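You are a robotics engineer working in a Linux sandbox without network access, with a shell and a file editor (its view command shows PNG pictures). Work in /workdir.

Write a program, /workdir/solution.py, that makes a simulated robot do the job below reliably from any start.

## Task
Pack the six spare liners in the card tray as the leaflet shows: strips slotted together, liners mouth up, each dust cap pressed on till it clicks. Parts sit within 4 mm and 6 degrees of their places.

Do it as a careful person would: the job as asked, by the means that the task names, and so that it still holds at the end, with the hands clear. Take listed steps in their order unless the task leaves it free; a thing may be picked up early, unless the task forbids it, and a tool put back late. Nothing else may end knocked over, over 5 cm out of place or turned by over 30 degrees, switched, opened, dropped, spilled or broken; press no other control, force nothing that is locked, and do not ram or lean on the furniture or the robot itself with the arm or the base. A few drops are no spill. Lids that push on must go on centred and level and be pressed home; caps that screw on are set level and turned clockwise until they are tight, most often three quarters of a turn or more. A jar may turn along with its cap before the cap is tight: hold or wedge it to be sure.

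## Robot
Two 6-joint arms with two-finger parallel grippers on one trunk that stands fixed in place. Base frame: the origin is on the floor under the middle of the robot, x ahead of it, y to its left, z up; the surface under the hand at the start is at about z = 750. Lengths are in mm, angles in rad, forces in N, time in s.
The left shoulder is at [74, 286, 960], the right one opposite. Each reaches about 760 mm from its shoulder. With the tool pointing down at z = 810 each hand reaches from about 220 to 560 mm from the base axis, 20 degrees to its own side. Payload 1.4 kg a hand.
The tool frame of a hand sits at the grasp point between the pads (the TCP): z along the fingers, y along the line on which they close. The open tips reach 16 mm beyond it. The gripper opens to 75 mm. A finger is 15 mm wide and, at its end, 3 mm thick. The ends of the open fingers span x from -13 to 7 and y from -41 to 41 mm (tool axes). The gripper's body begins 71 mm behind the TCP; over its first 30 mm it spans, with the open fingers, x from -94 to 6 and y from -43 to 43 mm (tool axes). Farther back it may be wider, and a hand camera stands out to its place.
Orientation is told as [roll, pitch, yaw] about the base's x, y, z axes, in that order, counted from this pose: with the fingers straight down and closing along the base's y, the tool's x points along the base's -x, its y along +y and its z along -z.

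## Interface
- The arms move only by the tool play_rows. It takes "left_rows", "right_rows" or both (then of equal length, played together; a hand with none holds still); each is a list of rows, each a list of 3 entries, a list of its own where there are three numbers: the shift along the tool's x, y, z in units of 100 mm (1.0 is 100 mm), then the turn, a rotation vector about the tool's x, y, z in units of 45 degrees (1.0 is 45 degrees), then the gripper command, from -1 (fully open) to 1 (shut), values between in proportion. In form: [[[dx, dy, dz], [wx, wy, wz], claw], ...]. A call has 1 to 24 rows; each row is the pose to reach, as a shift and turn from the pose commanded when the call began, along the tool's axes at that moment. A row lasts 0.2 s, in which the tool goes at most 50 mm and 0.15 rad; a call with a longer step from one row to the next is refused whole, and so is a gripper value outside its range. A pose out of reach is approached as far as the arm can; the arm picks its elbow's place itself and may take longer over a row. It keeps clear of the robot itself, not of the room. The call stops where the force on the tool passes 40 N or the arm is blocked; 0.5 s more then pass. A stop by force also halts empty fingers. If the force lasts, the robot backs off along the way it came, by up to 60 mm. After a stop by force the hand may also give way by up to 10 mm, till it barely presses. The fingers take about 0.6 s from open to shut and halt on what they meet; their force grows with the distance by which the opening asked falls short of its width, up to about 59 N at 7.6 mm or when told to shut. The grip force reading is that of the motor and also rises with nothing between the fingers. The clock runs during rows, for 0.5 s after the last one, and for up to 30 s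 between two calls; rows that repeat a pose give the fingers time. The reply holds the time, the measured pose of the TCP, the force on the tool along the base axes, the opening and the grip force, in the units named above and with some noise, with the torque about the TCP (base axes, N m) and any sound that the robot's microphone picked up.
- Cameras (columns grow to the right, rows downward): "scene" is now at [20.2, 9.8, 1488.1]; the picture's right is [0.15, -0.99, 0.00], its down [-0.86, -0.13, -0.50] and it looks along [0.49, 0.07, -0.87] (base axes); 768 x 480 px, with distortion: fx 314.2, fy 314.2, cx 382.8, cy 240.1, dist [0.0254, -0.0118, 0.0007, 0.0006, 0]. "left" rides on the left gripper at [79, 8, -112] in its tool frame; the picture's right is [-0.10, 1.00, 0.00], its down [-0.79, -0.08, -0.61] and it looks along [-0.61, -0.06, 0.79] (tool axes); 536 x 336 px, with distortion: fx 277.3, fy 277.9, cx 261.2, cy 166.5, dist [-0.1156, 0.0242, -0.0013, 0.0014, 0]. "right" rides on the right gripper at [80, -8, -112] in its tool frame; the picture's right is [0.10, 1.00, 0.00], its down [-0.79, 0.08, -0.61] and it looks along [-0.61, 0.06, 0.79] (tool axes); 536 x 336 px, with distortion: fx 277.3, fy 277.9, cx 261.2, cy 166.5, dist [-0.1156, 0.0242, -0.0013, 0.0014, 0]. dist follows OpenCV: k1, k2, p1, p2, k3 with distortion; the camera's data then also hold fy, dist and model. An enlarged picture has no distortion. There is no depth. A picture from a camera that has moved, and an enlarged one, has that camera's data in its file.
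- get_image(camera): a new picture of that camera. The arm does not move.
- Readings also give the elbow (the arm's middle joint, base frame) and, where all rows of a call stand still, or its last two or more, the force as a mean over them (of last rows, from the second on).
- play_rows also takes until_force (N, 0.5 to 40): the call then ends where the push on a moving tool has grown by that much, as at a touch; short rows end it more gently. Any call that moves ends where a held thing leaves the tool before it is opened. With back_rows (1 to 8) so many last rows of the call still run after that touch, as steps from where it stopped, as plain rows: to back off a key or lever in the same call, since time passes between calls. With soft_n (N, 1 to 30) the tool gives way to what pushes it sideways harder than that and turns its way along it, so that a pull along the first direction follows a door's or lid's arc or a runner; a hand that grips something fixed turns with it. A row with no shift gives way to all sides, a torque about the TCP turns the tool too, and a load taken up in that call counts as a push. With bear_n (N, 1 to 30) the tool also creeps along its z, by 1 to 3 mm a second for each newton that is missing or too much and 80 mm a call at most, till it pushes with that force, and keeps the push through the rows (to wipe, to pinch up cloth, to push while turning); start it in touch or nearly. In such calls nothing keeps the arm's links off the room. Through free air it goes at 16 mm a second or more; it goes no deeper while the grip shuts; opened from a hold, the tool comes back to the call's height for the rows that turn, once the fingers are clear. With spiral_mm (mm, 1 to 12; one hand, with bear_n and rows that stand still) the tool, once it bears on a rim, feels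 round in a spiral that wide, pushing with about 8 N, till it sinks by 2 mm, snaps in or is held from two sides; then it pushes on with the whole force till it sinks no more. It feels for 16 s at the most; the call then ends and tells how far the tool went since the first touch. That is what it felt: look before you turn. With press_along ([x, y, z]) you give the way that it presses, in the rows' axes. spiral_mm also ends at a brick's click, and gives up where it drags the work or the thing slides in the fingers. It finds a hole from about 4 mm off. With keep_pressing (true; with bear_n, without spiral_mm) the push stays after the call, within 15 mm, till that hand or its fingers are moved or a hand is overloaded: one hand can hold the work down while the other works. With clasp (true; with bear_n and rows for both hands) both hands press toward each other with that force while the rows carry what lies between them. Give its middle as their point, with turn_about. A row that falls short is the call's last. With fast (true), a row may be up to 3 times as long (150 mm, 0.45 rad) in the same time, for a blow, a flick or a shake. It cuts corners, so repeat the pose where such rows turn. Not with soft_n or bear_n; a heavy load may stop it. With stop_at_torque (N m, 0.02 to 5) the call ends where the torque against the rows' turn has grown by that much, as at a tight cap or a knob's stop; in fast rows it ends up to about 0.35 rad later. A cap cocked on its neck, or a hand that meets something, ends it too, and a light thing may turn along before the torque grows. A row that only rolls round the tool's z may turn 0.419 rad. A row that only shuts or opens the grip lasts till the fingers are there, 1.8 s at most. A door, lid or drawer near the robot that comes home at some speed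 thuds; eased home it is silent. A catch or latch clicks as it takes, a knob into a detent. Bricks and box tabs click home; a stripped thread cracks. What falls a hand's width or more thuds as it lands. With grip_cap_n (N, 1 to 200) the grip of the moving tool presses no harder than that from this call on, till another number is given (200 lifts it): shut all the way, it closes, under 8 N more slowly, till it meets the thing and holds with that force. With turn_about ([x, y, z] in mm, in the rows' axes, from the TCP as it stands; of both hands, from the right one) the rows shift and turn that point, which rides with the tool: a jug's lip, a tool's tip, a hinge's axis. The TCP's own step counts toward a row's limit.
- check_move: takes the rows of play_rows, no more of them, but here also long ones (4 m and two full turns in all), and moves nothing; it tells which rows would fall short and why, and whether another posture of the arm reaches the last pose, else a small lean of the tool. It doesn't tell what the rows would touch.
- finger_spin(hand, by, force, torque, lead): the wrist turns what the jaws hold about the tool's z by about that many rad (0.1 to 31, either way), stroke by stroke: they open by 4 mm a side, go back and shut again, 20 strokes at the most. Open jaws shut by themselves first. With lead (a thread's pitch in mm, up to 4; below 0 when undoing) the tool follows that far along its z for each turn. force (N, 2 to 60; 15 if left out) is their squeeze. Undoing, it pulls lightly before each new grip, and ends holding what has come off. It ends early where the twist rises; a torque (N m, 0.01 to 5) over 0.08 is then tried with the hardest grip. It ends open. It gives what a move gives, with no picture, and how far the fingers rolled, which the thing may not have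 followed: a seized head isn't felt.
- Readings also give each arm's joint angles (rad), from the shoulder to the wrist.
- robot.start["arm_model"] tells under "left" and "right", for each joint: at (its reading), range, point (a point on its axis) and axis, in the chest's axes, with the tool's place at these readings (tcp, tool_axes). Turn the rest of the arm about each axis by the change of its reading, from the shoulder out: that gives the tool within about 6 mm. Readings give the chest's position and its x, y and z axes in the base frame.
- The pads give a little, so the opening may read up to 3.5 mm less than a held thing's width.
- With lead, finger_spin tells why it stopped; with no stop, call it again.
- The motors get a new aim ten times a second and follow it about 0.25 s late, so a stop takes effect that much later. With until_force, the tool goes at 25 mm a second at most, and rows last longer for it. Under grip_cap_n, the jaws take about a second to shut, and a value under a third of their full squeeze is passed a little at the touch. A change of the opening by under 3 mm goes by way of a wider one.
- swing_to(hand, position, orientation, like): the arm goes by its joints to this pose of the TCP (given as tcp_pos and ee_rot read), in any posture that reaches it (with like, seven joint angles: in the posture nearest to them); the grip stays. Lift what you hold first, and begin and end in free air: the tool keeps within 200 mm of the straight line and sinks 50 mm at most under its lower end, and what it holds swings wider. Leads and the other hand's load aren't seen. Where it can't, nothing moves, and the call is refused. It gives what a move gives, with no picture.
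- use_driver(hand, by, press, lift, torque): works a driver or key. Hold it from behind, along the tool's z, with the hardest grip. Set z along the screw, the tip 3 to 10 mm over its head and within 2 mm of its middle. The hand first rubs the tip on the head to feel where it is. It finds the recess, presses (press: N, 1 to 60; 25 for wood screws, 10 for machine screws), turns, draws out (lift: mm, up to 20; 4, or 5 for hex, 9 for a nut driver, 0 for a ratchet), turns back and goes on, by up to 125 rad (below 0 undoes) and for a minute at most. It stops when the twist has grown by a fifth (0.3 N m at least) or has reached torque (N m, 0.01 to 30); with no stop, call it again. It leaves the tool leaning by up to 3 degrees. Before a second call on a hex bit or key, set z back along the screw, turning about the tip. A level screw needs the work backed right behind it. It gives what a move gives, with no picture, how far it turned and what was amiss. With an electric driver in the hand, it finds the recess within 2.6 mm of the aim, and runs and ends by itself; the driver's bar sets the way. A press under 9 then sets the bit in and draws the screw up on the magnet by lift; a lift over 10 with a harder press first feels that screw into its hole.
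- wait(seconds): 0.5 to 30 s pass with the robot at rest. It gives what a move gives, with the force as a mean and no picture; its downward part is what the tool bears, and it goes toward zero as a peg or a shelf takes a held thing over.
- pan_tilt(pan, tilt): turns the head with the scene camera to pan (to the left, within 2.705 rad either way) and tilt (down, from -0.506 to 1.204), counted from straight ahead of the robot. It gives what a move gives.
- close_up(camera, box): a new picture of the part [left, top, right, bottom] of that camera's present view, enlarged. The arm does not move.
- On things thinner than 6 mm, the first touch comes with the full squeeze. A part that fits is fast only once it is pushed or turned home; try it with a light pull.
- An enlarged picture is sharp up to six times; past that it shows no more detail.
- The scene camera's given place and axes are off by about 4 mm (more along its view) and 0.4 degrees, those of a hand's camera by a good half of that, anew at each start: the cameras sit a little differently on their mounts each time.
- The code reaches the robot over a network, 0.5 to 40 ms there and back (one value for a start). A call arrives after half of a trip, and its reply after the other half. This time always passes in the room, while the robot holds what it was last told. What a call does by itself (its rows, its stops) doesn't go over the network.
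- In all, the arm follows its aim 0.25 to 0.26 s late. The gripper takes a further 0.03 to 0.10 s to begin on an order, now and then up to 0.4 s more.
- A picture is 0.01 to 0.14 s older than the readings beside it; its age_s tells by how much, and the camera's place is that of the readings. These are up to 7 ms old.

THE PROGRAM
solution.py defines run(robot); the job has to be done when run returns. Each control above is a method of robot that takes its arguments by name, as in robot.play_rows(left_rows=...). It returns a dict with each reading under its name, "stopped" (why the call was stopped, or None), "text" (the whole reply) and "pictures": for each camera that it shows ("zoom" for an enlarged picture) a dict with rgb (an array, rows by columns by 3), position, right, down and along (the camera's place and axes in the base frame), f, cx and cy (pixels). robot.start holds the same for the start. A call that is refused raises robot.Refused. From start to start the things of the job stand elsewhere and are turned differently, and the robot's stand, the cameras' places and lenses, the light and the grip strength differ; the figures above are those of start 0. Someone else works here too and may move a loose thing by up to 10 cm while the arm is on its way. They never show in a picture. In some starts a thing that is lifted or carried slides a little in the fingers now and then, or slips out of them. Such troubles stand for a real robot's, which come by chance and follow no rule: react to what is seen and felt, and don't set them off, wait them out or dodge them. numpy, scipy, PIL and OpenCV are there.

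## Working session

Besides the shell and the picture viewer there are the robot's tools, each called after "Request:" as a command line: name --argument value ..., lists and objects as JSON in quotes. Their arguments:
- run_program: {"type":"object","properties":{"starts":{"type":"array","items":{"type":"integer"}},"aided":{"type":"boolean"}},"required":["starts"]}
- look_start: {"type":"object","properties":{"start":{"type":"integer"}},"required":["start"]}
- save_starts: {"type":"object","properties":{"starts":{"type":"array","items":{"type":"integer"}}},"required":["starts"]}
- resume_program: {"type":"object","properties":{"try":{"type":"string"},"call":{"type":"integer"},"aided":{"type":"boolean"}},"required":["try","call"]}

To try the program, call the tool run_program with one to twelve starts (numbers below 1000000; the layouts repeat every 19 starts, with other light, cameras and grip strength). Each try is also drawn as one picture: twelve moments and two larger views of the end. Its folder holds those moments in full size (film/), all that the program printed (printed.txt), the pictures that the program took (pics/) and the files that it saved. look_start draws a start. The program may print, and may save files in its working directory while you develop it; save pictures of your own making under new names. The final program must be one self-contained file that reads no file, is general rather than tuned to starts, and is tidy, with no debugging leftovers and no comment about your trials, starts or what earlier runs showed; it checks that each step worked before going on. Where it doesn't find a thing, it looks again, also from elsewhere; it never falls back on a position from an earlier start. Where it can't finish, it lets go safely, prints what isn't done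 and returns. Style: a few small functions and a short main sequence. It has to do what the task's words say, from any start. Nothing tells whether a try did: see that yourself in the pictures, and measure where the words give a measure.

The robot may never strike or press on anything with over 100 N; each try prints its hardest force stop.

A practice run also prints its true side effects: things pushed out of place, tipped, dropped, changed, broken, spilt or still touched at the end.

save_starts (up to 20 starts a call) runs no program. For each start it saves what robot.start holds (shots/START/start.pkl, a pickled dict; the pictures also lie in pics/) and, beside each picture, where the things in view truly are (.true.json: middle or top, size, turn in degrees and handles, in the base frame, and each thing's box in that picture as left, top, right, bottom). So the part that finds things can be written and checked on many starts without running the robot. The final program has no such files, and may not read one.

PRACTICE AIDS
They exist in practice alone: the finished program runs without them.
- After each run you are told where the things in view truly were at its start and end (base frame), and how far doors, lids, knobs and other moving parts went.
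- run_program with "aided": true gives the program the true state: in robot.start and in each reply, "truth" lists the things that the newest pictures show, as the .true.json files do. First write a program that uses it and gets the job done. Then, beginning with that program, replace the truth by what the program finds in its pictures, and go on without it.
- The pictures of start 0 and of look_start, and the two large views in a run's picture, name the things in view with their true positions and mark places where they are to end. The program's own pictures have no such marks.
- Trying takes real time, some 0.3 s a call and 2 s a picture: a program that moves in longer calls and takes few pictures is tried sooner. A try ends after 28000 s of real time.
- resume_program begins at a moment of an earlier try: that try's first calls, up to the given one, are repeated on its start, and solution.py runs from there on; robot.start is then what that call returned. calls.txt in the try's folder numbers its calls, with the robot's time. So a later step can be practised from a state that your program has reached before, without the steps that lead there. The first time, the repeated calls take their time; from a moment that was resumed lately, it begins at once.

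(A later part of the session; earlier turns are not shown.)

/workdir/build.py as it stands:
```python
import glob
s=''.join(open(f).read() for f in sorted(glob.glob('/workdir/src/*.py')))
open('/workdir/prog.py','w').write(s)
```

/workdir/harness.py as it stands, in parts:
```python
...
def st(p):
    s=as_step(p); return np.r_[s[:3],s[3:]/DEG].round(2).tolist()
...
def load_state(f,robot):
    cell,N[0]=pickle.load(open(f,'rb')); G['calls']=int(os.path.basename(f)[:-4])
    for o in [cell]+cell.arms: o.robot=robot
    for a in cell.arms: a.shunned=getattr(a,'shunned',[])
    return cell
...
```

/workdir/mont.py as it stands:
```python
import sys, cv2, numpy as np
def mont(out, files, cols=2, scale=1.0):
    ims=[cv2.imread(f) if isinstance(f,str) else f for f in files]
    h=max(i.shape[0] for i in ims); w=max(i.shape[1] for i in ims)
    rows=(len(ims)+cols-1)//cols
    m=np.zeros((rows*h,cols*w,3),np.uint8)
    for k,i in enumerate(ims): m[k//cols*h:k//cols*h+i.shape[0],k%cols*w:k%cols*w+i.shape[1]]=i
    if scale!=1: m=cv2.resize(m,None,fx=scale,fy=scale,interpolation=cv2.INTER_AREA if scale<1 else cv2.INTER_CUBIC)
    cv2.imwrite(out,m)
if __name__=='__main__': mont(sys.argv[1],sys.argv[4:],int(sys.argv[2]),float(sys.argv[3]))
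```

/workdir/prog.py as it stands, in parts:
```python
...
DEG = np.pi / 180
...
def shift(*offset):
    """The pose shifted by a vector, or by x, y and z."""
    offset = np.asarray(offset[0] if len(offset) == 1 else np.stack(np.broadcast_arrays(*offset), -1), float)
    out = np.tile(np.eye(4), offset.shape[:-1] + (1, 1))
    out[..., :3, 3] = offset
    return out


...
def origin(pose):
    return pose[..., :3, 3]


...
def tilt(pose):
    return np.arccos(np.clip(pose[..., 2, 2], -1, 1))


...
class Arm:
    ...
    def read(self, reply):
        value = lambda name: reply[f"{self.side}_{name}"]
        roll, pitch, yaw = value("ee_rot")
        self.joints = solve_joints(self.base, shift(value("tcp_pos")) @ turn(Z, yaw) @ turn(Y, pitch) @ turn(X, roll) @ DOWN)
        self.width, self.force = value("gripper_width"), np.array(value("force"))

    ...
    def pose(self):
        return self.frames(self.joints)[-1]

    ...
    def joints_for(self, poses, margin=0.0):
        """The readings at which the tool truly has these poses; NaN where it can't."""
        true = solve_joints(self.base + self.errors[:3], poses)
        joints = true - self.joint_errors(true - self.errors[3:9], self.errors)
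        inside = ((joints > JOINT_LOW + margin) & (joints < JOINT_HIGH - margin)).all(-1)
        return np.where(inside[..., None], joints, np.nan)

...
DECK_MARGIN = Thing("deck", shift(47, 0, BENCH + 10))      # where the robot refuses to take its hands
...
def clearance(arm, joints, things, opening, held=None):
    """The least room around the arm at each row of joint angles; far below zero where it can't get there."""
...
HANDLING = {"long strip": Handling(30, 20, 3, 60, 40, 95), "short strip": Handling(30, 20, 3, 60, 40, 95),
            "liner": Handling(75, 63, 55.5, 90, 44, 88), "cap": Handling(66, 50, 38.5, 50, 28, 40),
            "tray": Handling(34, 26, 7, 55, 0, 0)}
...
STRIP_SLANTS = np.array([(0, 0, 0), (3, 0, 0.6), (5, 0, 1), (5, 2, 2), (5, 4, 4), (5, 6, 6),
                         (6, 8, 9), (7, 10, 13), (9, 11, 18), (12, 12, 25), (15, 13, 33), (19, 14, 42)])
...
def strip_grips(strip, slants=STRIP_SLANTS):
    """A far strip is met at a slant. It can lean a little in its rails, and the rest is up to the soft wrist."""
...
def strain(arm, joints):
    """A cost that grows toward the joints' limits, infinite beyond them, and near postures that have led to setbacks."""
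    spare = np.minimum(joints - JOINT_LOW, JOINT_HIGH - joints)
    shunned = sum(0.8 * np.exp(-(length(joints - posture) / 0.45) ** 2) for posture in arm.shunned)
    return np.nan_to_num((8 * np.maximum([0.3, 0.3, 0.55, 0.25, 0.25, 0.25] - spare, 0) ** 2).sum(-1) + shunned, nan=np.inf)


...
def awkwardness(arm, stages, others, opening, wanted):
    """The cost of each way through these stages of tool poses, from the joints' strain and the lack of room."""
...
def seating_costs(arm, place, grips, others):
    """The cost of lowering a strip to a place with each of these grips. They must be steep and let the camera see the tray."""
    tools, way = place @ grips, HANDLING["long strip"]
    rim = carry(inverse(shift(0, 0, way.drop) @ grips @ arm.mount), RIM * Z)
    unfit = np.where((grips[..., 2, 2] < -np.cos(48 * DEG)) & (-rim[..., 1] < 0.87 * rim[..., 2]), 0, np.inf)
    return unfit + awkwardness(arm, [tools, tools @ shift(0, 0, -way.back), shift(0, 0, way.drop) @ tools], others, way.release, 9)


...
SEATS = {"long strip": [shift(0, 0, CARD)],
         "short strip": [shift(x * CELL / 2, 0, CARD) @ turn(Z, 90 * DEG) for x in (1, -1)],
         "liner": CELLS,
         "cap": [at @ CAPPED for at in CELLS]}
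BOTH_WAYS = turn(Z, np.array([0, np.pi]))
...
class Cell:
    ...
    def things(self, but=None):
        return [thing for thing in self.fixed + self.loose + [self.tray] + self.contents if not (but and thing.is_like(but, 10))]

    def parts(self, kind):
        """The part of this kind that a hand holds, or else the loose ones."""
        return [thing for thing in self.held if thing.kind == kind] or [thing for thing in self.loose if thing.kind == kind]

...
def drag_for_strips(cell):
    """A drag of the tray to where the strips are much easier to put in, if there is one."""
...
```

```bash
cd /workdir && grep -E 'PLAN|SETBACK|DONE|REGRIP' runs/055_start88/log.txt | ./lg 170 | head -14; cat > t.py <<'EOF'
from harness import *
import prog
prog.note=lambda *a,**k:None
cell=load_state('runs/055_start88/s/102.pkl',None)
arm=cell.arms[1]
print('tray',st(cell.tray.pose),'home',st(cell.tray_home), 'holder',st(cell.holder.pose))
for t in cell.loose: print(t.kind,origin(t.pose).round(),round(tilt(t.pose)/DEG))
strip=cell.parts('short strip')[0]
grips=strip_grips(strip,STRIP_SLANTS[:1])
way=HANDLING['long strip']
for arm in cell.arms:
  for seat in SEATS['short strip']:
    for s in seat@BOTH_WAYS:
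        place=cell.tray.pose@s
        tools=place@grips.holding
        J=arm.joints_for(np.array([tools, tools @ shift(0, 0, -way.back), shift(0, 0, way.drop) @ tools]),0.04)
        sn=strain(arm,J).max(0)
        aw=awkwardness(arm,[tools, tools @ shift(0, 0, -way.back), shift(0, 0, way.drop) @ tools],cell.things(but=strip),way.release,9)
        sc=seating_costs(arm,place,grips.holding,cell.things(but=strip))
        print(arm.side,origin(place).round(),'strain',sn.min().round(2),(sn<np.inf).sum(),'awk',aw.min().round(2),(aw<np.inf).sum(),'seat',sc.min().round(2),(sc<np.inf).sum())
        if arm.side=='right':
            for i in np.flatnonzero(aw<np.inf)[:12]: print('    ',st(grips.holding[i])[:3],round(np.arccos(-grips.holding[i][2,2])/DEG),round(grips.holding[i][2,0],2),sn[i].round(2),aw[i].round(2),sc[i].round(2))
t0=time.time(); p=drag_for_strips(cell); print(p.cost,p.arm and p.arm.side,p.place is not None and st(p.place),time.time()-t0)
EOF
python3 t.py | head -90
```

```text
PLAN #61 t145
PLAN #61 t145 right long strip 7.48 [606 -275 756] -> [475 22 753] pitch [30.6 29.8]
DONE long strip err[-4 -3.2 -10] tilt 0/1
PLAN #102 t221 right short strip 4.25 [516 -275 756] -> [485 55 753] pitch [19.8 20]
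SETBACK #111 t243 there is no room to rest the short strip @ put_strip regrip_strip regrip rest_on_bench
PLAN #112 t243 right short strip 3.50 [46 0 39] tilt160 -> [487 54 753] pitch [179.2 20]
SETBACK #112 t243 there is no room to rest the short strip @ put_strip regrip_strip regrip rest_on_bench
SETBACK #113 t243 there is no room to rest the short strip @ regrip_strip regrip rest_on_bench
PLAN #114 t243 right short strip 3.50 [46 0 39] tilt160 -> [487 54 753] pitch [179.2 20]
SETBACK #114 t243 there is no room to rest the short strip @ put_strip regrip_strip regrip rest_on_bench
SETBACK #115 t243 there is no room to rest the short strip @ regrip_strip regrip rest_on_bench
PLAN #116 t243 right short strip 3.50 [46 0 39] tilt160 -> [487 54 753] pitch [179.2 20]
SETBACK #116 t243 there is no room to rest the short strip @ put_strip regrip_strip regrip rest_on_bench
REGRIP [430 -120 750] 0.15 [20 20]
tray [480.03, 22.82, 750.0, 0.0, 0.0, 80.82] home [475.12, 22.02, 750.0, -0.1, 0.15, 81.46] holder [560.47, -274.71, 750.0, -0.37, 0.08, -90.33]
short strip [ 516. -275.  756.] 0
short strip [ 561. -275.  756.] 0
liner [596. 468. 750.] 0
liner [362. 360. 750.] 0
liner [310.  89. 750.] 0
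liner [355. 195. 750.] 0
liner [659. 117. 750.] 0
cap [ 325. -212.  750.] 0
cap [320. -44. 750.] 0
cap [ 459. -459.  750.] 0
cap [ 497. -390.  750.] 0
cap [ 436. -208.  750.] 0
cap [ 544. -161.  750.] 0
liner [633. 246. 778.] 90
left [485.  55. 753.] strain 0.0 21 awk 0.0 6 seat 0.0 6
left [485.  55. 753.] strain 0.0 21 awk 0.0 6 seat 0.0 6
left [475.  -9. 753.] strain 0.0 19 awk 0.0 17 seat 0.0 12
left [475.  -9. 753.] strain 0.0 19 awk 0.0 17 seat 0.0 12
right [485.  55. 753.] strain 0.0 13 awk inf 0 seat inf 0
right [485.  55. 753.] strain 0.0 13 awk inf 0 seat inf 0
right [475.  -9. 753.] strain 0.0 20 awk 0.0 18 seat 0.0 13
     [-30.0, 0.0, 53.5] 50 -0.77 0.0 1.46 inf
     [-30.0, 0.0, 53.5] 45 -0.71 0.0 0.54 inf
     [-30.0, 0.0, 53.5] 40 -0.64 0.0 0.06 0.06
     [-30.0, 0.0, 53.5] 35 -0.57 0.0 0.0 0.0
     [-30.0, 0.0, 53.5] 30 -0.5 0.0 0.0 0.0
     [-30.0, 0.0, 53.5] 25 -0.42 0.15 0.15 0.15
     [-30.0, 0.0, 53.5] 20 -0.34 1.57 1.57 1.57
     [30.0, 0.0, 53.5] 60 -0.87 0.0 1.73 inf
     [30.0, 0.0, 53.5] 55 -0.82 0.0 0.01 inf
     [30.0, 0.0, 53.5] 50 -0.77 0.0 0.0 inf
     [30.0, 0.0, 53.5] 45 -0.71 0.0 0.0 0.0
     [30.0, 0.0, 53.5] 40 -0.64 0.0 0.0 0.0
right [475.  -9. 753.] strain 0.0 20 awk 0.0 18 seat 0.0 13
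     [-30.0, 0.0, 53.5] 60 -0.87 0.0 1.73 inf
     [-30.0, 0.0, 53.5] 55 -0.82 0.0 0.01 inf
     [-30.0, 0.0, 53.5] 50 -0.77 0.0 0.0 inf
     [-30.0, 0.0, 53.5] 45 -0.71 0.0 0.0 0.0
     [-30.0, 0.0, 53.5] 40 -0.64 0.0 0.0 0.0
     [-30.0, 0.0, 53.5] 35 -0.57 0.0 0.0 0.0
     [-30.0, 0.0, 53.5] 30 -0.5 0.0 0.0 0.0
     [-30.0, 0.0, 53.5] 25 -0.42 0.0 0.0 0.0
     [-30.0, 0.0, 53.5] 20 -0.34 0.0 0.04 0.04
     [-30.0, 0.0, 53.5] 15 -0.26 0.01 0.46 0.46
     [-30.0, 0.0, 53.5] 10 -0.17 0.4 2.02 2.02
     [30.0, 0.0, 53.5] 50 -0.77 0.0 1.46 inf
4.11114587145873 left [460.03, 2.82, 750.0, 0.0, 0.0, 80.82] 1.768270492553711
```

```bash
cd /workdir && cat > t.py <<'EOF'
from harness import *
import prog
prog.note=lambda *a,**k:None
cell=load_state('runs/055_start88/s/102.pkl',None)
arm=cell.arms[1]
strip=cell.parts('short strip')[0]
grips=strip_grips(strip,STRIP_SLANTS[:1])
way=HANDLING['long strip']
for pose in (cell.tray.pose, cell.tray_home):
  place=pose@SEATS['short strip'][0]
  tools=place@grips.holding
  J=arm.joints_for(np.array([tools, tools @ shift(0, 0, -way.back), shift(0, 0, way.drop) @ tools]),0.04)
  sn=strain(arm,J).max(0)
  for i in np.flatnonzero(sn<np.inf):
    things=cell.things(but=strip)+[DECK_MARGIN]
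    R=np.array([clearance(arm,J[:,i],[t],way.release) for t in things])
    k=np.unravel_index(R.argmin(),R.shape)
    print(st(grips.holding[i])[0],round(np.arccos(-grips.holding[i][2,2])/DEG),round(grips.holding[i][2,0],2),'tool x',tools[i][:3,0].round(1),sn[i].round(2),R.min().round(1),things[k[0]].kind,origin(things[k[0]].pose).round(),k[1])
EOF
python3 t.py | head -90; cat plan_test.py
```

```text
-30.0 60 -0.87 tool x [-0.5  0.1 -0.9] 0.0 -43.4 liner [310.  89. 750.] 1
-30.0 55 -0.82 tool x [-0.6  0.1 -0.8] 0.0 -38.2 liner [310.  89. 750.] 1
-30.0 50 -0.77 tool x [-0.6  0.1 -0.8] 0.0 -27.4 liner [310.  89. 750.] 1
-30.0 45 -0.71 tool x [-0.7  0.1 -0.7] 0.0 -20.0 liner [310.  89. 750.] 1
-30.0 40 -0.64 tool x [-0.8  0.1 -0.6] 0.28 -3.0 liner [310.  89. 750.] 1
30.0 60 -0.87 tool x [-0.5  0.1 -0.9] 0.0 -46.9 liner [310.  89. 750.] 0
30.0 55 -0.82 tool x [-0.6  0.1 -0.8] 0.0 -46.8 liner [310.  89. 750.] 0
30.0 50 -0.77 tool x [-0.6  0.1 -0.8] 0.0 -46.9 liner [310.  89. 750.] 0
30.0 45 -0.71 tool x [-0.7  0.1 -0.7] 0.0 -46.0 liner [310.  89. 750.] 0
30.0 40 -0.64 tool x [-0.8  0.1 -0.6] 0.0 -40.6 liner [310.  89. 750.] 0
30.0 35 -0.57 tool x [-0.8  0.1 -0.6] 0.0 -32.1 liner [310.  89. 750.] 0
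30.0 30 -0.5 tool x [-0.9  0.1 -0.5] 0.17 -25.2 liner [310.  89. 750.] 0
30.0 25 -0.42 tool x [-0.9  0.1 -0.4] 1.18 -14.6 liner [310.  89. 750.] 0
-30.0 60 -0.87 tool x [-0.5  0.1 -0.9] 0.0 -43.4 liner [310.  89. 750.] 1
-30.0 55 -0.82 tool x [-0.6  0.1 -0.8] 0.0 -39.4 liner [310.  89. 750.] 1
-30.0 50 -0.77 tool x [-0.6  0.1 -0.8] 0.0 -29.9 liner [310.  89. 750.] 1
-30.0 45 -0.71 tool x [-0.7  0.1 -0.7] 0.0 -21.8 liner [310.  89. 750.] 1
-30.0 40 -0.64 tool x [-0.8  0.1 -0.6] 0.13 -4.6 liner [310.  89. 750.] 1
-30.0 35 -0.57 tool x [-0.8  0.1 -0.6] 1.23 6.0 long strip [480.  23. 753.] 0
30.0 60 -0.87 tool x [-0.5  0.1 -0.9] 0.0 -41.7 liner [310.  89. 750.] 0
30.0 55 -0.82 tool x [-0.6  0.1 -0.8] 0.0 -41.5 liner [310.  89. 750.] 0
30.0 50 -0.77 tool x [-0.6  0.1 -0.8] 0.0 -42.0 liner [310.  89. 750.] 0
30.0 45 -0.71 tool x [-0.7  0.1 -0.7] 0.0 -42.1 liner [310.  89. 750.] 0
30.0 40 -0.64 tool x [-0.8  0.1 -0.6] 0.0 -38.9 liner [310.  89. 750.] 0
30.0 35 -0.57 tool x [-0.8  0.1 -0.6] 0.0 -32.9 liner [310.  89. 750.] 0
30.0 30 -0.5 tool x [-0.9  0.1 -0.5] 0.06 -27.2 liner [310.  89. 750.] 0
30.0 25 -0.42 tool x [-0.9  0.1 -0.4] 0.69 -15.6 liner [310.  89. 750.] 0
"""runs the whole job's planning offline: motions are replaced by their intended effects"""
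from dev import *
from harness import truth_things
from multiprocessing import Pool
import os,types,traceback
KN=dict(zip([0,1,2,3,4,5,6,7,8,9,10,11,12,14,15,17,18],pickle.load(open('v/known.pkl','rb'))))
BEAR={(2,375):-173,(5,630):4,(7,624):-48,(10,550):-75,(10,432):-91,(11,638):2,(12,700):0,(15,301):180,(17,504):88,(18,357):172}
def make(n):
    s=n%19
    cell=Cell(types.SimpleNamespace(start=pickle.load(open(f'shots/{s}/start.pkl','rb'))))
    T=[t for t in layout(s) if truth_things([t])]; things=truth_things(T)
    for t,th in zip(T,things):
        if t['tilt']>8: th.pose=resting(*t['centre'][:2],BEAR[s,t['centre'][0]]*DEG,t['tilt']*DEG)
    cell.tray=[t for t in things if t.kind=='tray'][0]; cell.loose=[t for t in things if t is not cell.tray]; cell.tray_home=cell.tray.pose
    S=sorted([t for t in things if 'strip' in t.kind],key=lambda t:-t.pose[0,3]); cell.holder=Thing('holder',S[1].pose@shift(0,0,-6)); cell.fixed+=[cell.holder]
    for k in KN.get(s,[0,0])[2:4]: k.pose[2,3]=BENCH; cell.fixed.append(Thing(k.kind,k.pose.copy()))
    for a in cell.arms: a.joints=a.parked.copy()
    if n>=19:
        import glob
        E=pickle.load(open('v/errors.pkl','rb')); rng=np.random.default_rng(n)
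        for a,e in zip(cell.arms,E[rng.integers(len(E))]): a.errors=e
        d=shift(*rng.normal(0,5,2),0)
        for t in cell.loose+cell.fixed[2:]+[cell.tray]: t.pose=d@t.pose
        cell.tray_home=cell.tray.pose
    cell.head=types.SimpleNamespace(eye=np.array([15,10,1492.])); cell.bench=pickle.load(open('v/bench.pkl','rb'))[s]
    return cell
def pit(T): return round(np.arccos(-.99999*T[2,2])/DEG)
O=[]
def xy(p): return '%.0f,%.0f'%tuple(origin(p)[:2])
def go(cell,arm,pose):
    o=cell.arms[arm is cell.arms[0]]
    if np.abs(o.joints-o.parked).max()>.15: plan_route(o,o.parked,cell.things()); o.joints=o.parked
    q=arm.reach(pose); plan_route(arm,q,cell.things()); arm.joints=q
def f_pick(cell,p):
    w=HANDLING[p.thing.kind]; O.append(f'{p.arm.side[0]}{p.cost:.1f}/{pit(p.holding)}'+(f's{abs(np.arcsin(p.closing[2,1]))/DEG:.0f},{abs(np.arcsin(p.closing[0,1]))/DEG:.0f}a{p.closing[0,3]:.0f}q{p.arm.joints_for(p.thing.pose@p.closing)[2]:.1f}' if 'strip' in p.thing.kind else '')+('f' if tilt(p.thing.pose)>.2 else ''))
    p.arm.width=OPEN; go(cell,p.arm,p.thing.pose@p.closing@shift(0,0,-w.back))
    cell.loose.remove(p.thing); p.arm.held=Thing(p.thing.kind,inverse(p.holding)); p.arm.width=w.width; p.arm.joints=p.arm.reach(shift(0,0,w.lift)@p.thing.pose@p.closing)
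def f_down(cell,arm,place):
    O[-1]+=f'>{arm.held.kind[0]}{"L" if tilt(place)>1 else ""}{xy(place)}'; T=place@inverse(arm.held.pose); go(cell,arm,shift(0,0,40)@T); cell.loose.append(Thing(arm.held.kind,place)); arm.joints=arm.reach(T); f_let(arm,75,HANDLING[arm.held.kind].back)
def f_let(arm,o,back): arm.held=None; arm.width=o; arm.joints=arm.reach(arm.pose@shift(0,0,-back))
def f_put(cell,arm,seat):
    T=cell.tray.pose@seat@inverse(arm.held.pose); go(cell,arm,shift(0,0,HANDLING[arm.held.kind].drop)@T); arm.joints=arm.reach(T)
def f_move(cell,p):
    if p.arm: O.append(f'{p.thing.kind.upper()}{p.arm.side[0]}{p.cost:.1f}[{xy(p.place-p.thing.pose)}]'); p.thing.pose=p.place
prog.pick_up,prog.set_down,prog.let_go,prog.drag_tray,prog.slide_cap,prog.note=f_pick,f_down,f_let,f_move,f_move,lambda *a:a[0]=='REGRIP' and O.append(f'REGRIP{a[1][:2].round()}{a[2]:.1f}{a[3].round()}')
Cell.study=lambda *a:0
def f_travel(cell,arm,q): go(cell,arm,arm.frames(q)[-1])
def f_line(arm,pose,*a,**k): arm.joints=arm.reach(between(arm.pose,pose,np.linspace(.25,1,4)))[-1]
Cell.travel=f_travel; Arm.line_to=Arm.settle=f_line; Arm.grip=lambda *a:0; prog.shut_on=lambda *a:np.eye(4)
for k in PROFILES: PUT[k]=f_put
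prog.inspect_strip=lambda *a:True
prog.find_grooves=lambda *a:0
prog.sink_strip=f_put
def job(cell):
    t0=time.process_time(); O.clear()
    try:
        clear_tray(cell); draw_tray_near(cell)
        for k in list(SEATS)[:int(os.environ.get('N',4))]:
            if k=='liner': O.append('|'); cell.tray.pose=shift(-float(os.environ.get('D',0)),0,0)@cell.tray.pose; uncover_caps(cell)
            O.append('|'); pack(cell,k)
    except Trouble as e: O.append(f'TROUBLE {e} @'+' '.join(f.name for f in traceback.extract_tb(e.__traceback__)[1:]))
    return ' '.join(O)+f' {time.process_time()-t0:.0f}s'
def one(s): return f'{s}: '+job(make(s))
if __name__=='__main__':
    with Pool(2) as p:
        for r in p.imap(one,[int(a) for a in sys.argv[1:]] or range(19)): print(r,flush=True)
```

```bash
cd /workdir && cat ed.py && grep -nE 'PLAN|SETBACK|DONE' runs/055_start69/log.txt | ./lg 150 | head -40
```

```text
import glob,subprocess
def sub(old,new,count=1):
    hits=[f for f in sorted(glob.glob('/workdir/src/*.py')) if old in open(f).read()]
    n=sum(open(f).read().count(old) for f in hits)
    assert n==count,(n,old)
    for f in hits: s=open(f).read(); open(f,'w').write(s.replace(old,new))
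def define(head,new):
    """replaces the function or method that begins with head"""
    hits=[f for f in sorted(glob.glob('/workdir/src/*.py')) if head in open(f).read()]; assert len(hits)==1,(hits,head)
    L=open(hits[0]).read().split('\n'); I=[i for i,l in enumerate(L) if l.strip().startswith(head)]; assert len(I)==1,head; i=I[0]; ind=len(L[i])-len(L[i].lstrip()); j=i+1
    while j<len(L) and (not L[j].strip() or len(L[j])-len(L[j].lstrip())>ind): j+=1
    k=j
    while not L[k-1].strip(): k-=1
    L[i:k if new else j]=new.strip('\n').split('\n') if new else []; open(hits[0],'w').write('\n'.join(L).rstrip('\n')+'\n')
def build(): subprocess.run('python3 build.py && python3 -c "import harness"',shell=True,check=True,cwd='/workdir')
17:PLAN #62 t146
18:PLAN #62 t146 right long strip 4.37 [602 -264 756] -> [471 31 753] pitch [25.8 25.3]
21:SETBACK #74 t172 a pose is out of the right arm's reach @ fetch pick_up line_to reach
23:PLAN #78 t178 right long strip 0.21 [26 0 56] tilt155 -> [471 31 753] pitch [179.2 25]
37:DONE long strip err[-8 4.6 -6] tilt 0/0
39:PLAN #107 t227 right short strip 1.94 [512 -264 756] -> [472 61 753] pitch [35.2 35]
59:DONE short strip err[-6.9 3.7 -8] tilt 0/0
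61:PLAN #155 t315 right short strip 1.13 [557 -264 756] -> [462 -4 753] pitch [25.2 25]
87:DONE short strip err[-7 3.8 -9] tilt 0/0
89:PLAN #211 t425 left liner 0.28 [656 126 750] -> [483 -30 753] pitch [45 45]
113:SETBACK #262 t516 the liner does not go down into its cell @ put_liner
115:PLAN #264 t518 left liner 0.79 [58 0 62] tilt135 -> [481 -18 753] pitch [179.2 45]
136:SETBACK #302 t575 the liner does not go down into its cell @ put_liner
138:PLAN #304 t577 left liner 2.05 [58 0 62] tilt135 -> [390 -110 755] pitch [179.2 45]
144:PLAN #324 t607 left liner 0.85 [593 480 750] -> [487 -15 753] pitch [30 30]
155:DONE liner err[-1.6 0.5 -89.5] tilt 0/1
157:PLAN #347 t666 left liner 0.21 [401 -89 750] -> [500 48 753] pitch [30 30]
161:SETBACK #357 t684 row 10 steps farther than a row can; nothing moved @ put_liner travel follow drive play send call call _answer
163:PLAN #359 t688 left liner 0.53 [40 0 76] tilt150 -> [500 48 753] pitch [179.2 30.1]
164:SETBACK #360 t688 row 10 steps farther than a row can; nothing moved @ put_liner travel follow drive play send call call _answer
166:PLAN #362 t691 left liner 3.60 [40 0 76] tilt150 -> [330 290 755] pitch [179.2 30.1]
172:PLAN #379 t726 left liner 0.88 [358 369 750] -> [499 48 753] pitch [45 45]
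183:DONE liner err[7.2 65 -0.5] tilt 0/0
185:PLAN #401 t779 left liner 0.22 [351 202 750] -> [512 112 753] pitch [30 30]
196:DONE liner err[7.6 65.1 -0.5] tilt 0/0
198:PLAN #426 t828 left liner 0.20 [333 290 750] -> [422 -3 753] pitch [30 30]
209:DONE liner err[-69.1 14.3 -0.5] tilt 0/0
211:PLAN #450 t876 left liner 0.20 [306 95 750] -> [434 61 753] pitch [30 30]
222:DONE liner err[8.5 64.9 -0.5] tilt 0/0
225:PLAN #483 t939 left liner 6.69 [624 264 778] tilt90 -> [0 0 0] pitch [40 130]
232:PLAN #506 t1014 left liner 2.21 [63 0 49] tilt125 -> [410 530 755] pitch [179.2 54.5]
235:PLAN #516 t1039 left liner 0.21 [410 530 750] -> [447 125 753] pitch [30 30]
246:DONE liner err[8.1 65.6 -0.5] tilt 0/0
248:PLAN #539 t1087 left cap 0.16 [316 -36 750] -> [511 112 870] pitch [25 25]
261:DONE cap err[-19.1 1 -46] tilt 0/1
263:PLAN #561 t1141 right cap 0.48 [456 -447 750] -> [447 125 870] pitch [35 35]
284:DONE cap err[-14.9 -8.4 -51] tilt 0/1
286:PLAN #598 t1232 right cap 0.34 [323 -204 750] -> [498 48 870] pitch [30 30]
320:SETBACK #651 t1351 a cap does not click on @ put_cap
322:PLAN #653 t1352 right cap 0.39 [1 0 21] tilt150 -> [498 48 870] pitch [179.2 29.7]
```

```bash
cd /workdir && sed -n '89,112p' runs/055_start69/log.txt | ./lg 150; sed -n '286,345p' runs/055_start69/log.txt | ./lg 130 | head -60; ls runs/055_start69/k | sed -n '44,52p'
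```

```text
PLAN #211 t425 left liner 0.28 [656 126 750] -> [483 -30 753] pitch [45 45]
  [051_see] [3.2 -2.1 -4.1 0 0.3 0] 0.58 39 err[-1.7 3 -3.6] tilt 0/0
gripped 55.10 [-1.2 -0.9 0.3]
lifted 55.10 [4 -0.8 1.5] [0.9 -0.1 -2.5]
  [052_headtray] [2.2 -0.2 -0.2 0 -0.2 0.1] 0.95 201 err[-7 4.5 -0.2] tilt 0/0
  [053_held] [9.5 -5 2.5 -0.7 -3.7 0] 0.66 48 err[-1.4 -9.2 2.7] tilt 4/3
down [-1.4 -0.7 -0.1] [0.7 0.4 0.4]
down [2 -3.2 1.9] [4.5 -4.2 0.1]
down [4.6 -6.2 17.3] [-0.9 -0.6 4.2]
  [054_headtray] [1.7 0.9 -0.2 -0.1 -0.2 -0.2] 0.95 200 err[-6.5 5.4 -0.2] tilt 0/0
  [055_held] [1.1 -2.6 1.6 0.1 0.8 0] 0.69 50 err[-0.1 -5.1 1.9] tilt 2/7
down [0.2 -0.7 6.8] [-3.5 1.3 0.7]
down [1.9 -4.1 3.7] [1.7 -2.1 0.7]
down [3.9 -5.3 18.8] [-0.6 -1.2 3.2]
  [056_headtray] [4.8 2 -0.2 -0.1 -0.2 -0.2] 0.97 195 err[-6.4 4.5 -0.2] tilt 0/0
  [057_held] [-3.2 -0.9 1.2 0.6 2.4 0] 0.61 36 err[-1.1 -3.5 1.6] tilt 2/7
down [-0.4 -0.8 7.7] [0.1 0.4 0.6]
down [2.3 -5.2 3.8] [3.8 -2.5 0.1]
down [4.4 -7 20.6] [-1.4 -0.1 3.1]
  [058_headtray] [3.1 2.2 -0.1 0 -0.2 -0.2] 0.98 201 err[-6.8 5 -0.1] tilt 0/0
  [059_held] [5.9 -2.4 2.1 1.1 1.1 0] 0.70 51 err[2.9 -10 3.3] tilt 2/7
down [0.6 -1.8 5.6] [0.3 -0.1 0.2]
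down [3.4 -6.1 3] [2.2 -2.1 1.1]
down [5.4 -8 18.9] [0.4 -2.1 3.8]
PLAN #598 t1232 right cap 0.34 [323 -204 750] -> [498 48 870] pitch [30 30]
  [110_see] [-0.9 3.4 3 -0.7 -0.4 0] 0.90 60 err[-8.3 8.7 2.5] tilt 1/0
gripped 37.70 [0.3 -0.4 0.6]
lifted 37.70 [0.3 -0.1 -0.1] [0.4 0 -1.9]
  [111_lip] [2.6 3.4 1.3 0.2 0.3 0] 0.88 63 err[-8.3 3.9 0.8] tilt 0/0
  [112_held] [2.6 -2.8 -0.3 -0.2 -0.2 0] 0.98 122 err[-6.6 5.1 -0.5] tilt 1/0
hook [-1.9 2.9 11.8] [-2.4 3.2 7]
hook [-2.6 2.9 9.7] [-2.4 3.2 7]
hook [-2.2 2.2 8.8] [-2.4 3.2 7]
stage (-4, -3, 10) [2.6 -3.5 10.6] False
stage (0, -4, 0) [2.1 -3.9 8.2] False
stage (0, -8.5, 0) [3.5 -5.8 8.3] False
  [113_lip] [-0.7 1.6 1.4 0.2 0 0] 0.88 63 err[-6.1 1.4 0.9] tilt 0/0
  [114_held] [0.4 -0.5 -0.3 -0.1 -0.1 0] 0.98 124 err[-4.4 2.4 -0.5] tilt 1/1
hook [-1.8 2.3 9.7] [-2.4 3.2 7]
hook [-1.4 3.2 6.9] [-2.4 3.2 7]
stage (-4, -3, 10) [2.8 -5 8.1] False
stage (0, -4, 0) [0.3 -2.6 8.7] False
stage (0, -8.5, 0) [0.8 -2.6 8] False
  [115_lip] [1.6 3.2 1.2 0.1 0.1 0] 0.85 61 err[-7.9 3.7 0.8] tilt 0/0
  [116_held] [0.8 -0.9 -0.6 -0.3 -0.2 0] 0.97 122 err[-6.4 5.7 -1] tilt 2/1
hook [-2.4 3.5 8.3] [-2.4 3.2 7]
hook [-2.3 3.5 8] [-2.4 3.2 7]
stage (-4, -3, 10) [2.3 -3.5 9.2] False
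stage (0, -4, 0) [-0.3 -1.7 8.7] False
stage (0, -8.5, 0) [-0.3 -0.9 6.9] False
  [117_lip] [-0.1 1.6 0.9 0.2 0 0] 0.90 65 err[-6.2 2 0.4] tilt 0/0
  [118_held] [-0.1 0.1 0 0 0 0] 0.96 120 err[-5.4 2.3 -0.9] tilt 1/1
hook [-2.2 2.4 10.7] [-2.4 3.2 7]
hook [-2.1 2.7 8.2] [-2.4 3.2 7]
hook [-1.6 3.2 7.7] [-2.4 3.2 7]
stage (-4, -3, 10) [2.9 -3.8 7.4] False
stage (0, -4, 0) [1.2 -3.2 8.5] False
stage (0, -8.5, 0) [3.5 -5.9 9.1] False
SETBACK #651 t1351 a cap does not click on @ put_cap
  [119_headtray] [0.3 -0.2 0 -0.2 -0.2 0.1] 0.97 168 err[-6.5 4.7 0] tilt 0/0
PLAN #653 t1352 right cap 0.39 [1 0 21] tilt150 -> [498 48 870] pitch [179.2 29.7]
  [120_lip] [0.6 3.5 1.2 0.1 0.2 0] 0.90 65 err[-8.2 4.7 0.8] tilt 0/0
  [121_held] [0.4 -0.5 -0.4 -0.1 -0.1 0] 0.95 119 err[-5.3 5.1 -1.3] tilt 0/1
hook [-1.5 2.5 11.4] [-2.4 3.2 7]
hook [-1.1 2.6 9.1] [-2.4 3.2 7]
hook [-3.5 3.2 6.2] [-2.4 3.2 7]
stage (-4, -3, 10) [2.9 -2.9 8.1] False
stage (0, -4, 0) [3.2 0.4 8.1] False
stage (0, -8.5, 0) [3.8 0.3 8] False
  [122_lip] [-0.9 0.9 1.1 0.2 0.1 0] 0.90 65 err[-6.4 3.1 0.6] tilt 0/0
  [123_held] [1.7 -2 -1.2 -0.5 -0.4 0] 0.97 125 err[-2.7 3.6 -2.1] tilt 2/1
hook [-2.1 3.1 7.6] [-2.4 3.2 7]
stage (-4, -3, 10) [2.8 -2 10.4] False
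stage (0, -4, 0) [2.5 1 10.3] False
stage (0, -8.5, 0) [1.5 0.7 8.1] False
  [124_lip] [-1.3 0.3 0.8 0.1 0.2 0] 0.89 64 err[-6.1 2.6 0.3] tilt 0/0
  [125_held] [0.3 -0.4 -0.3 -0.1 0 0] 0.97 121 err[-4.6 2.6 -0.9] tilt 1/1
hook [-1.7 4.1 9.3] [-2.4 3.2 7]
hook [-1.7 2.3 7.4] [-2.4 3.2 7]
stage (-4, -3, 10) [4.6 -2.3 11.8] False
stage (0, -4, 0) [2.7 0.8 8.6] False
stage (0, -8.5, 0) [7.3 -1.4 9.2] False
  [126_lip] [-1 0.1 0.8 0.2 0.1 0] 0.86 62 err[-5.8 1.7 0.3] tilt 0/0
  [127_held] [0.2 -0.2 -0.2 -0.1 0 0] 0.96 119 err[-4.5 2.9 -1.3] tilt 1/1
022_tray.pkl
023_tray.jpg
023_tray.pkl
024_tray.jpg
024_tray.pkl
025_tray.jpg
025_tray.pkl
026_see.jpg
026_see.pkl
```

```bash
cd /workdir && diff -r src bak/src_055 && python3 mont.py v/m.png 3 0.8 runs/055_start69/k/051_see.jpg runs/055_start69/k/053_held.jpg runs/055_start69/k/055_held.jpg runs/055_start69/k/111_lip.jpg runs/055_start69/k/112_held.jpg runs/055_start69/k/113_lip.jpg
```

```text
(no output)
```

View /workdir/v/m.png

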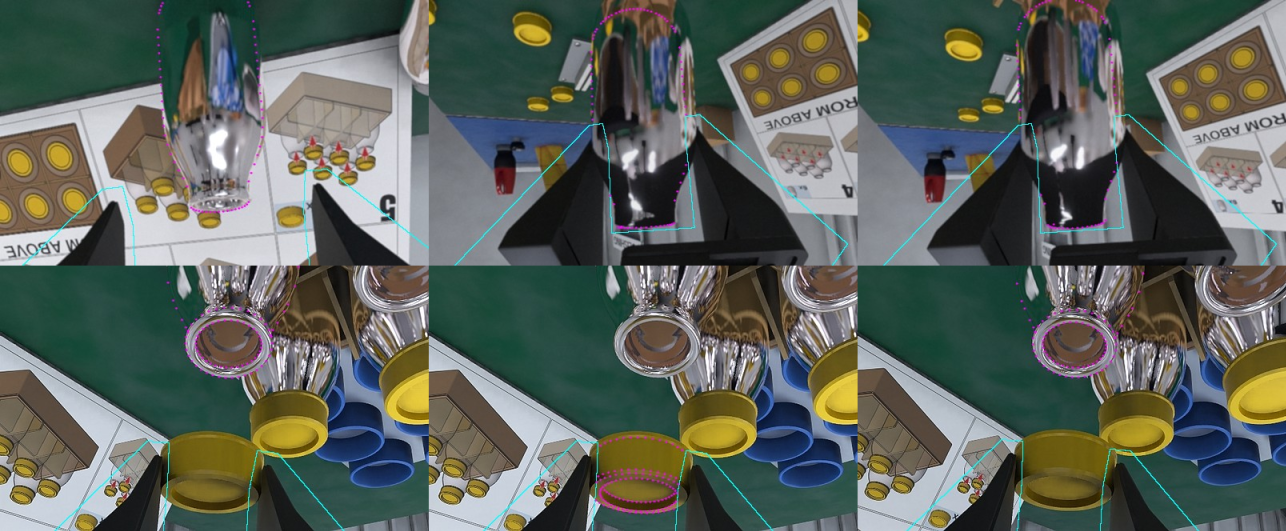

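```bash
cd /workdir && sed -n '346,400p' runs/055_start69/log.txt | ./lg 130 | grep -vE 'hook|_lip|_held' | head -30; cat > t.py <<'EOF'
import glob,re
for r in sorted(glob.glob('runs/05[235]_*')):
    L=open(r+'/log.txt').read().split('\n') if glob.glob(r+'/log.txt') else []
    out=[];n=0;p=''
    for l in L:
        if l.startswith('PLAN') and ' cap ' in l: p=l.split()[3][0]+l.split('pitch')[1].split()[-1].strip('[]').split('.')[0]
        if l.startswith('stage (0, -8.5'): n+=1
        if l.startswith('DONE cap'): out.append(f'{p}:{n}'); n=0
    print(r[5:],' '.join(out))
EOF
python3 t.py
```

```text
stage (-4, -3, 10) [4.4 -2.7 6.6] False
stage (0, -4, 0) [4.5 -0.8 8.7] False
stage (0, -8.5, 0) [8 -3.5 9.5] False
SETBACK #698 t1449 a cap does not click on @ put_cap
  [128_headtray] [0 0 0 -0.2 -0.2 0] 0.94 171 err[-6.5 4.7 0] tilt 0/0
PLAN #700 t1450 right cap 2.48 [1 0 21] tilt150 -> [330 -130 755] pitch [179.2 29.7]
down [1.5 0.3 6.4] [-0.1 0.1 5.8]
  [130_headtray] [0.2 0 0 -0.2 -0.2 0] 0.96 177 err[-6.4 4.9 0] tilt 0/0
  [131_stock] missing [0, 0, 0, 0]
PLAN #719 t1488 left cap 0.30 [330 -128 750] -> [499 49 870] pitch [30 30]
  [132_see] [2 -6.4 3.6 -0.7 0 0] 0.79 54 err[-5.8 -1.2 3.1] tilt 1/0
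gripped 37.70 [-1.9 3 0.6]
lifted 37.70 [-0.2 0.2 -7] [-0.2 0.5 -1.5]
stage (-4, -3, 10) [0.6 -4.1 5.2] False
stage (0, -4, 0) [-0.7 -1.1 5.5] False
stage (0, -8.5, 0) [-0.5 -2.3 2] False
   ! 740 heard: snap
press 5 [0.7 -1.3 -2.5] True
DONE cap err[-12.4 4.7 -40] tilt 0/1
STATE 743 1555
PLAN #743 t1555 right cap 0.15 [433 -199 750] -> [435 61 870] pitch [25 25]
  [135_see] [-1.6 1.1 2.1 -0.3 -0.2 0] 0.86 57 err[-9 6.8 1.6] tilt 0/0
gripped 37.40 [-0.7 1 1]
lifted 37.40 [1.3 0.7 0.2] [0 0.6 -2.3]
stage (-4, -3, 10) [2.4 -1.1 8.9] False
stage (0, -4, 0) [2.9 0.5 8.4] False
stage (0, -8.5, 0) [4.3 0.6 8] False
stage (-4, -3, 10) [3 -1 8.1] False
stage (0, -4, 0) [2.2 0.3 7.8] False
stage (0, -8.5, 0) [0.8 0.7 2.3] False
052_start58 
052_start60 
053_start59 l25:2 l15:3 l30:1 l35:1 r42:2 r30:3
053_start64 l10:1 l10:1 l20:4 r20:1 r20:1 r15:1
053_start65 r25:3 r15:1 r15:6 r25:1 r30:1 r47:1
053_start67 l10:1 l10:1 l10:1 l10:1 r25:5 r15:1
053_start69 
053_start71 l15:1 l25:2 r25:3 r20:1 l25:1 r45:4
053_start73 r15:1 r10:1 r10:1
053_start80 
055_start69 l25:1 r35:2 l30:9 r25:2 r20:1 r15:1
055_start73 r20:1 r15:1 r10:1 r10:1 r10:1 r25:1
055_start77 l15:1 l5:1 l20:1 l25:1 r35:1 r25:1
055_start80 l30:1 l35:1 l25:2 r30:2 r25:2 l47:2
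055_start81 l20:2 l20:1 r30:3 r25:2 r20:2 r15:1
055_start84 r25:1 r20:2 r25:3 r25:2 r30:1 r47:1
055_start87 l25:2 l25:1 l10:1 r30:2 r30:1 r35:1
055_start88 
055_start90 l15:1 l25:1 r30:2 r25:1 l25:1 r45:1
055_start99 l25:1 l35:1 l20:1 r30:1 r25:1 l47:1
```

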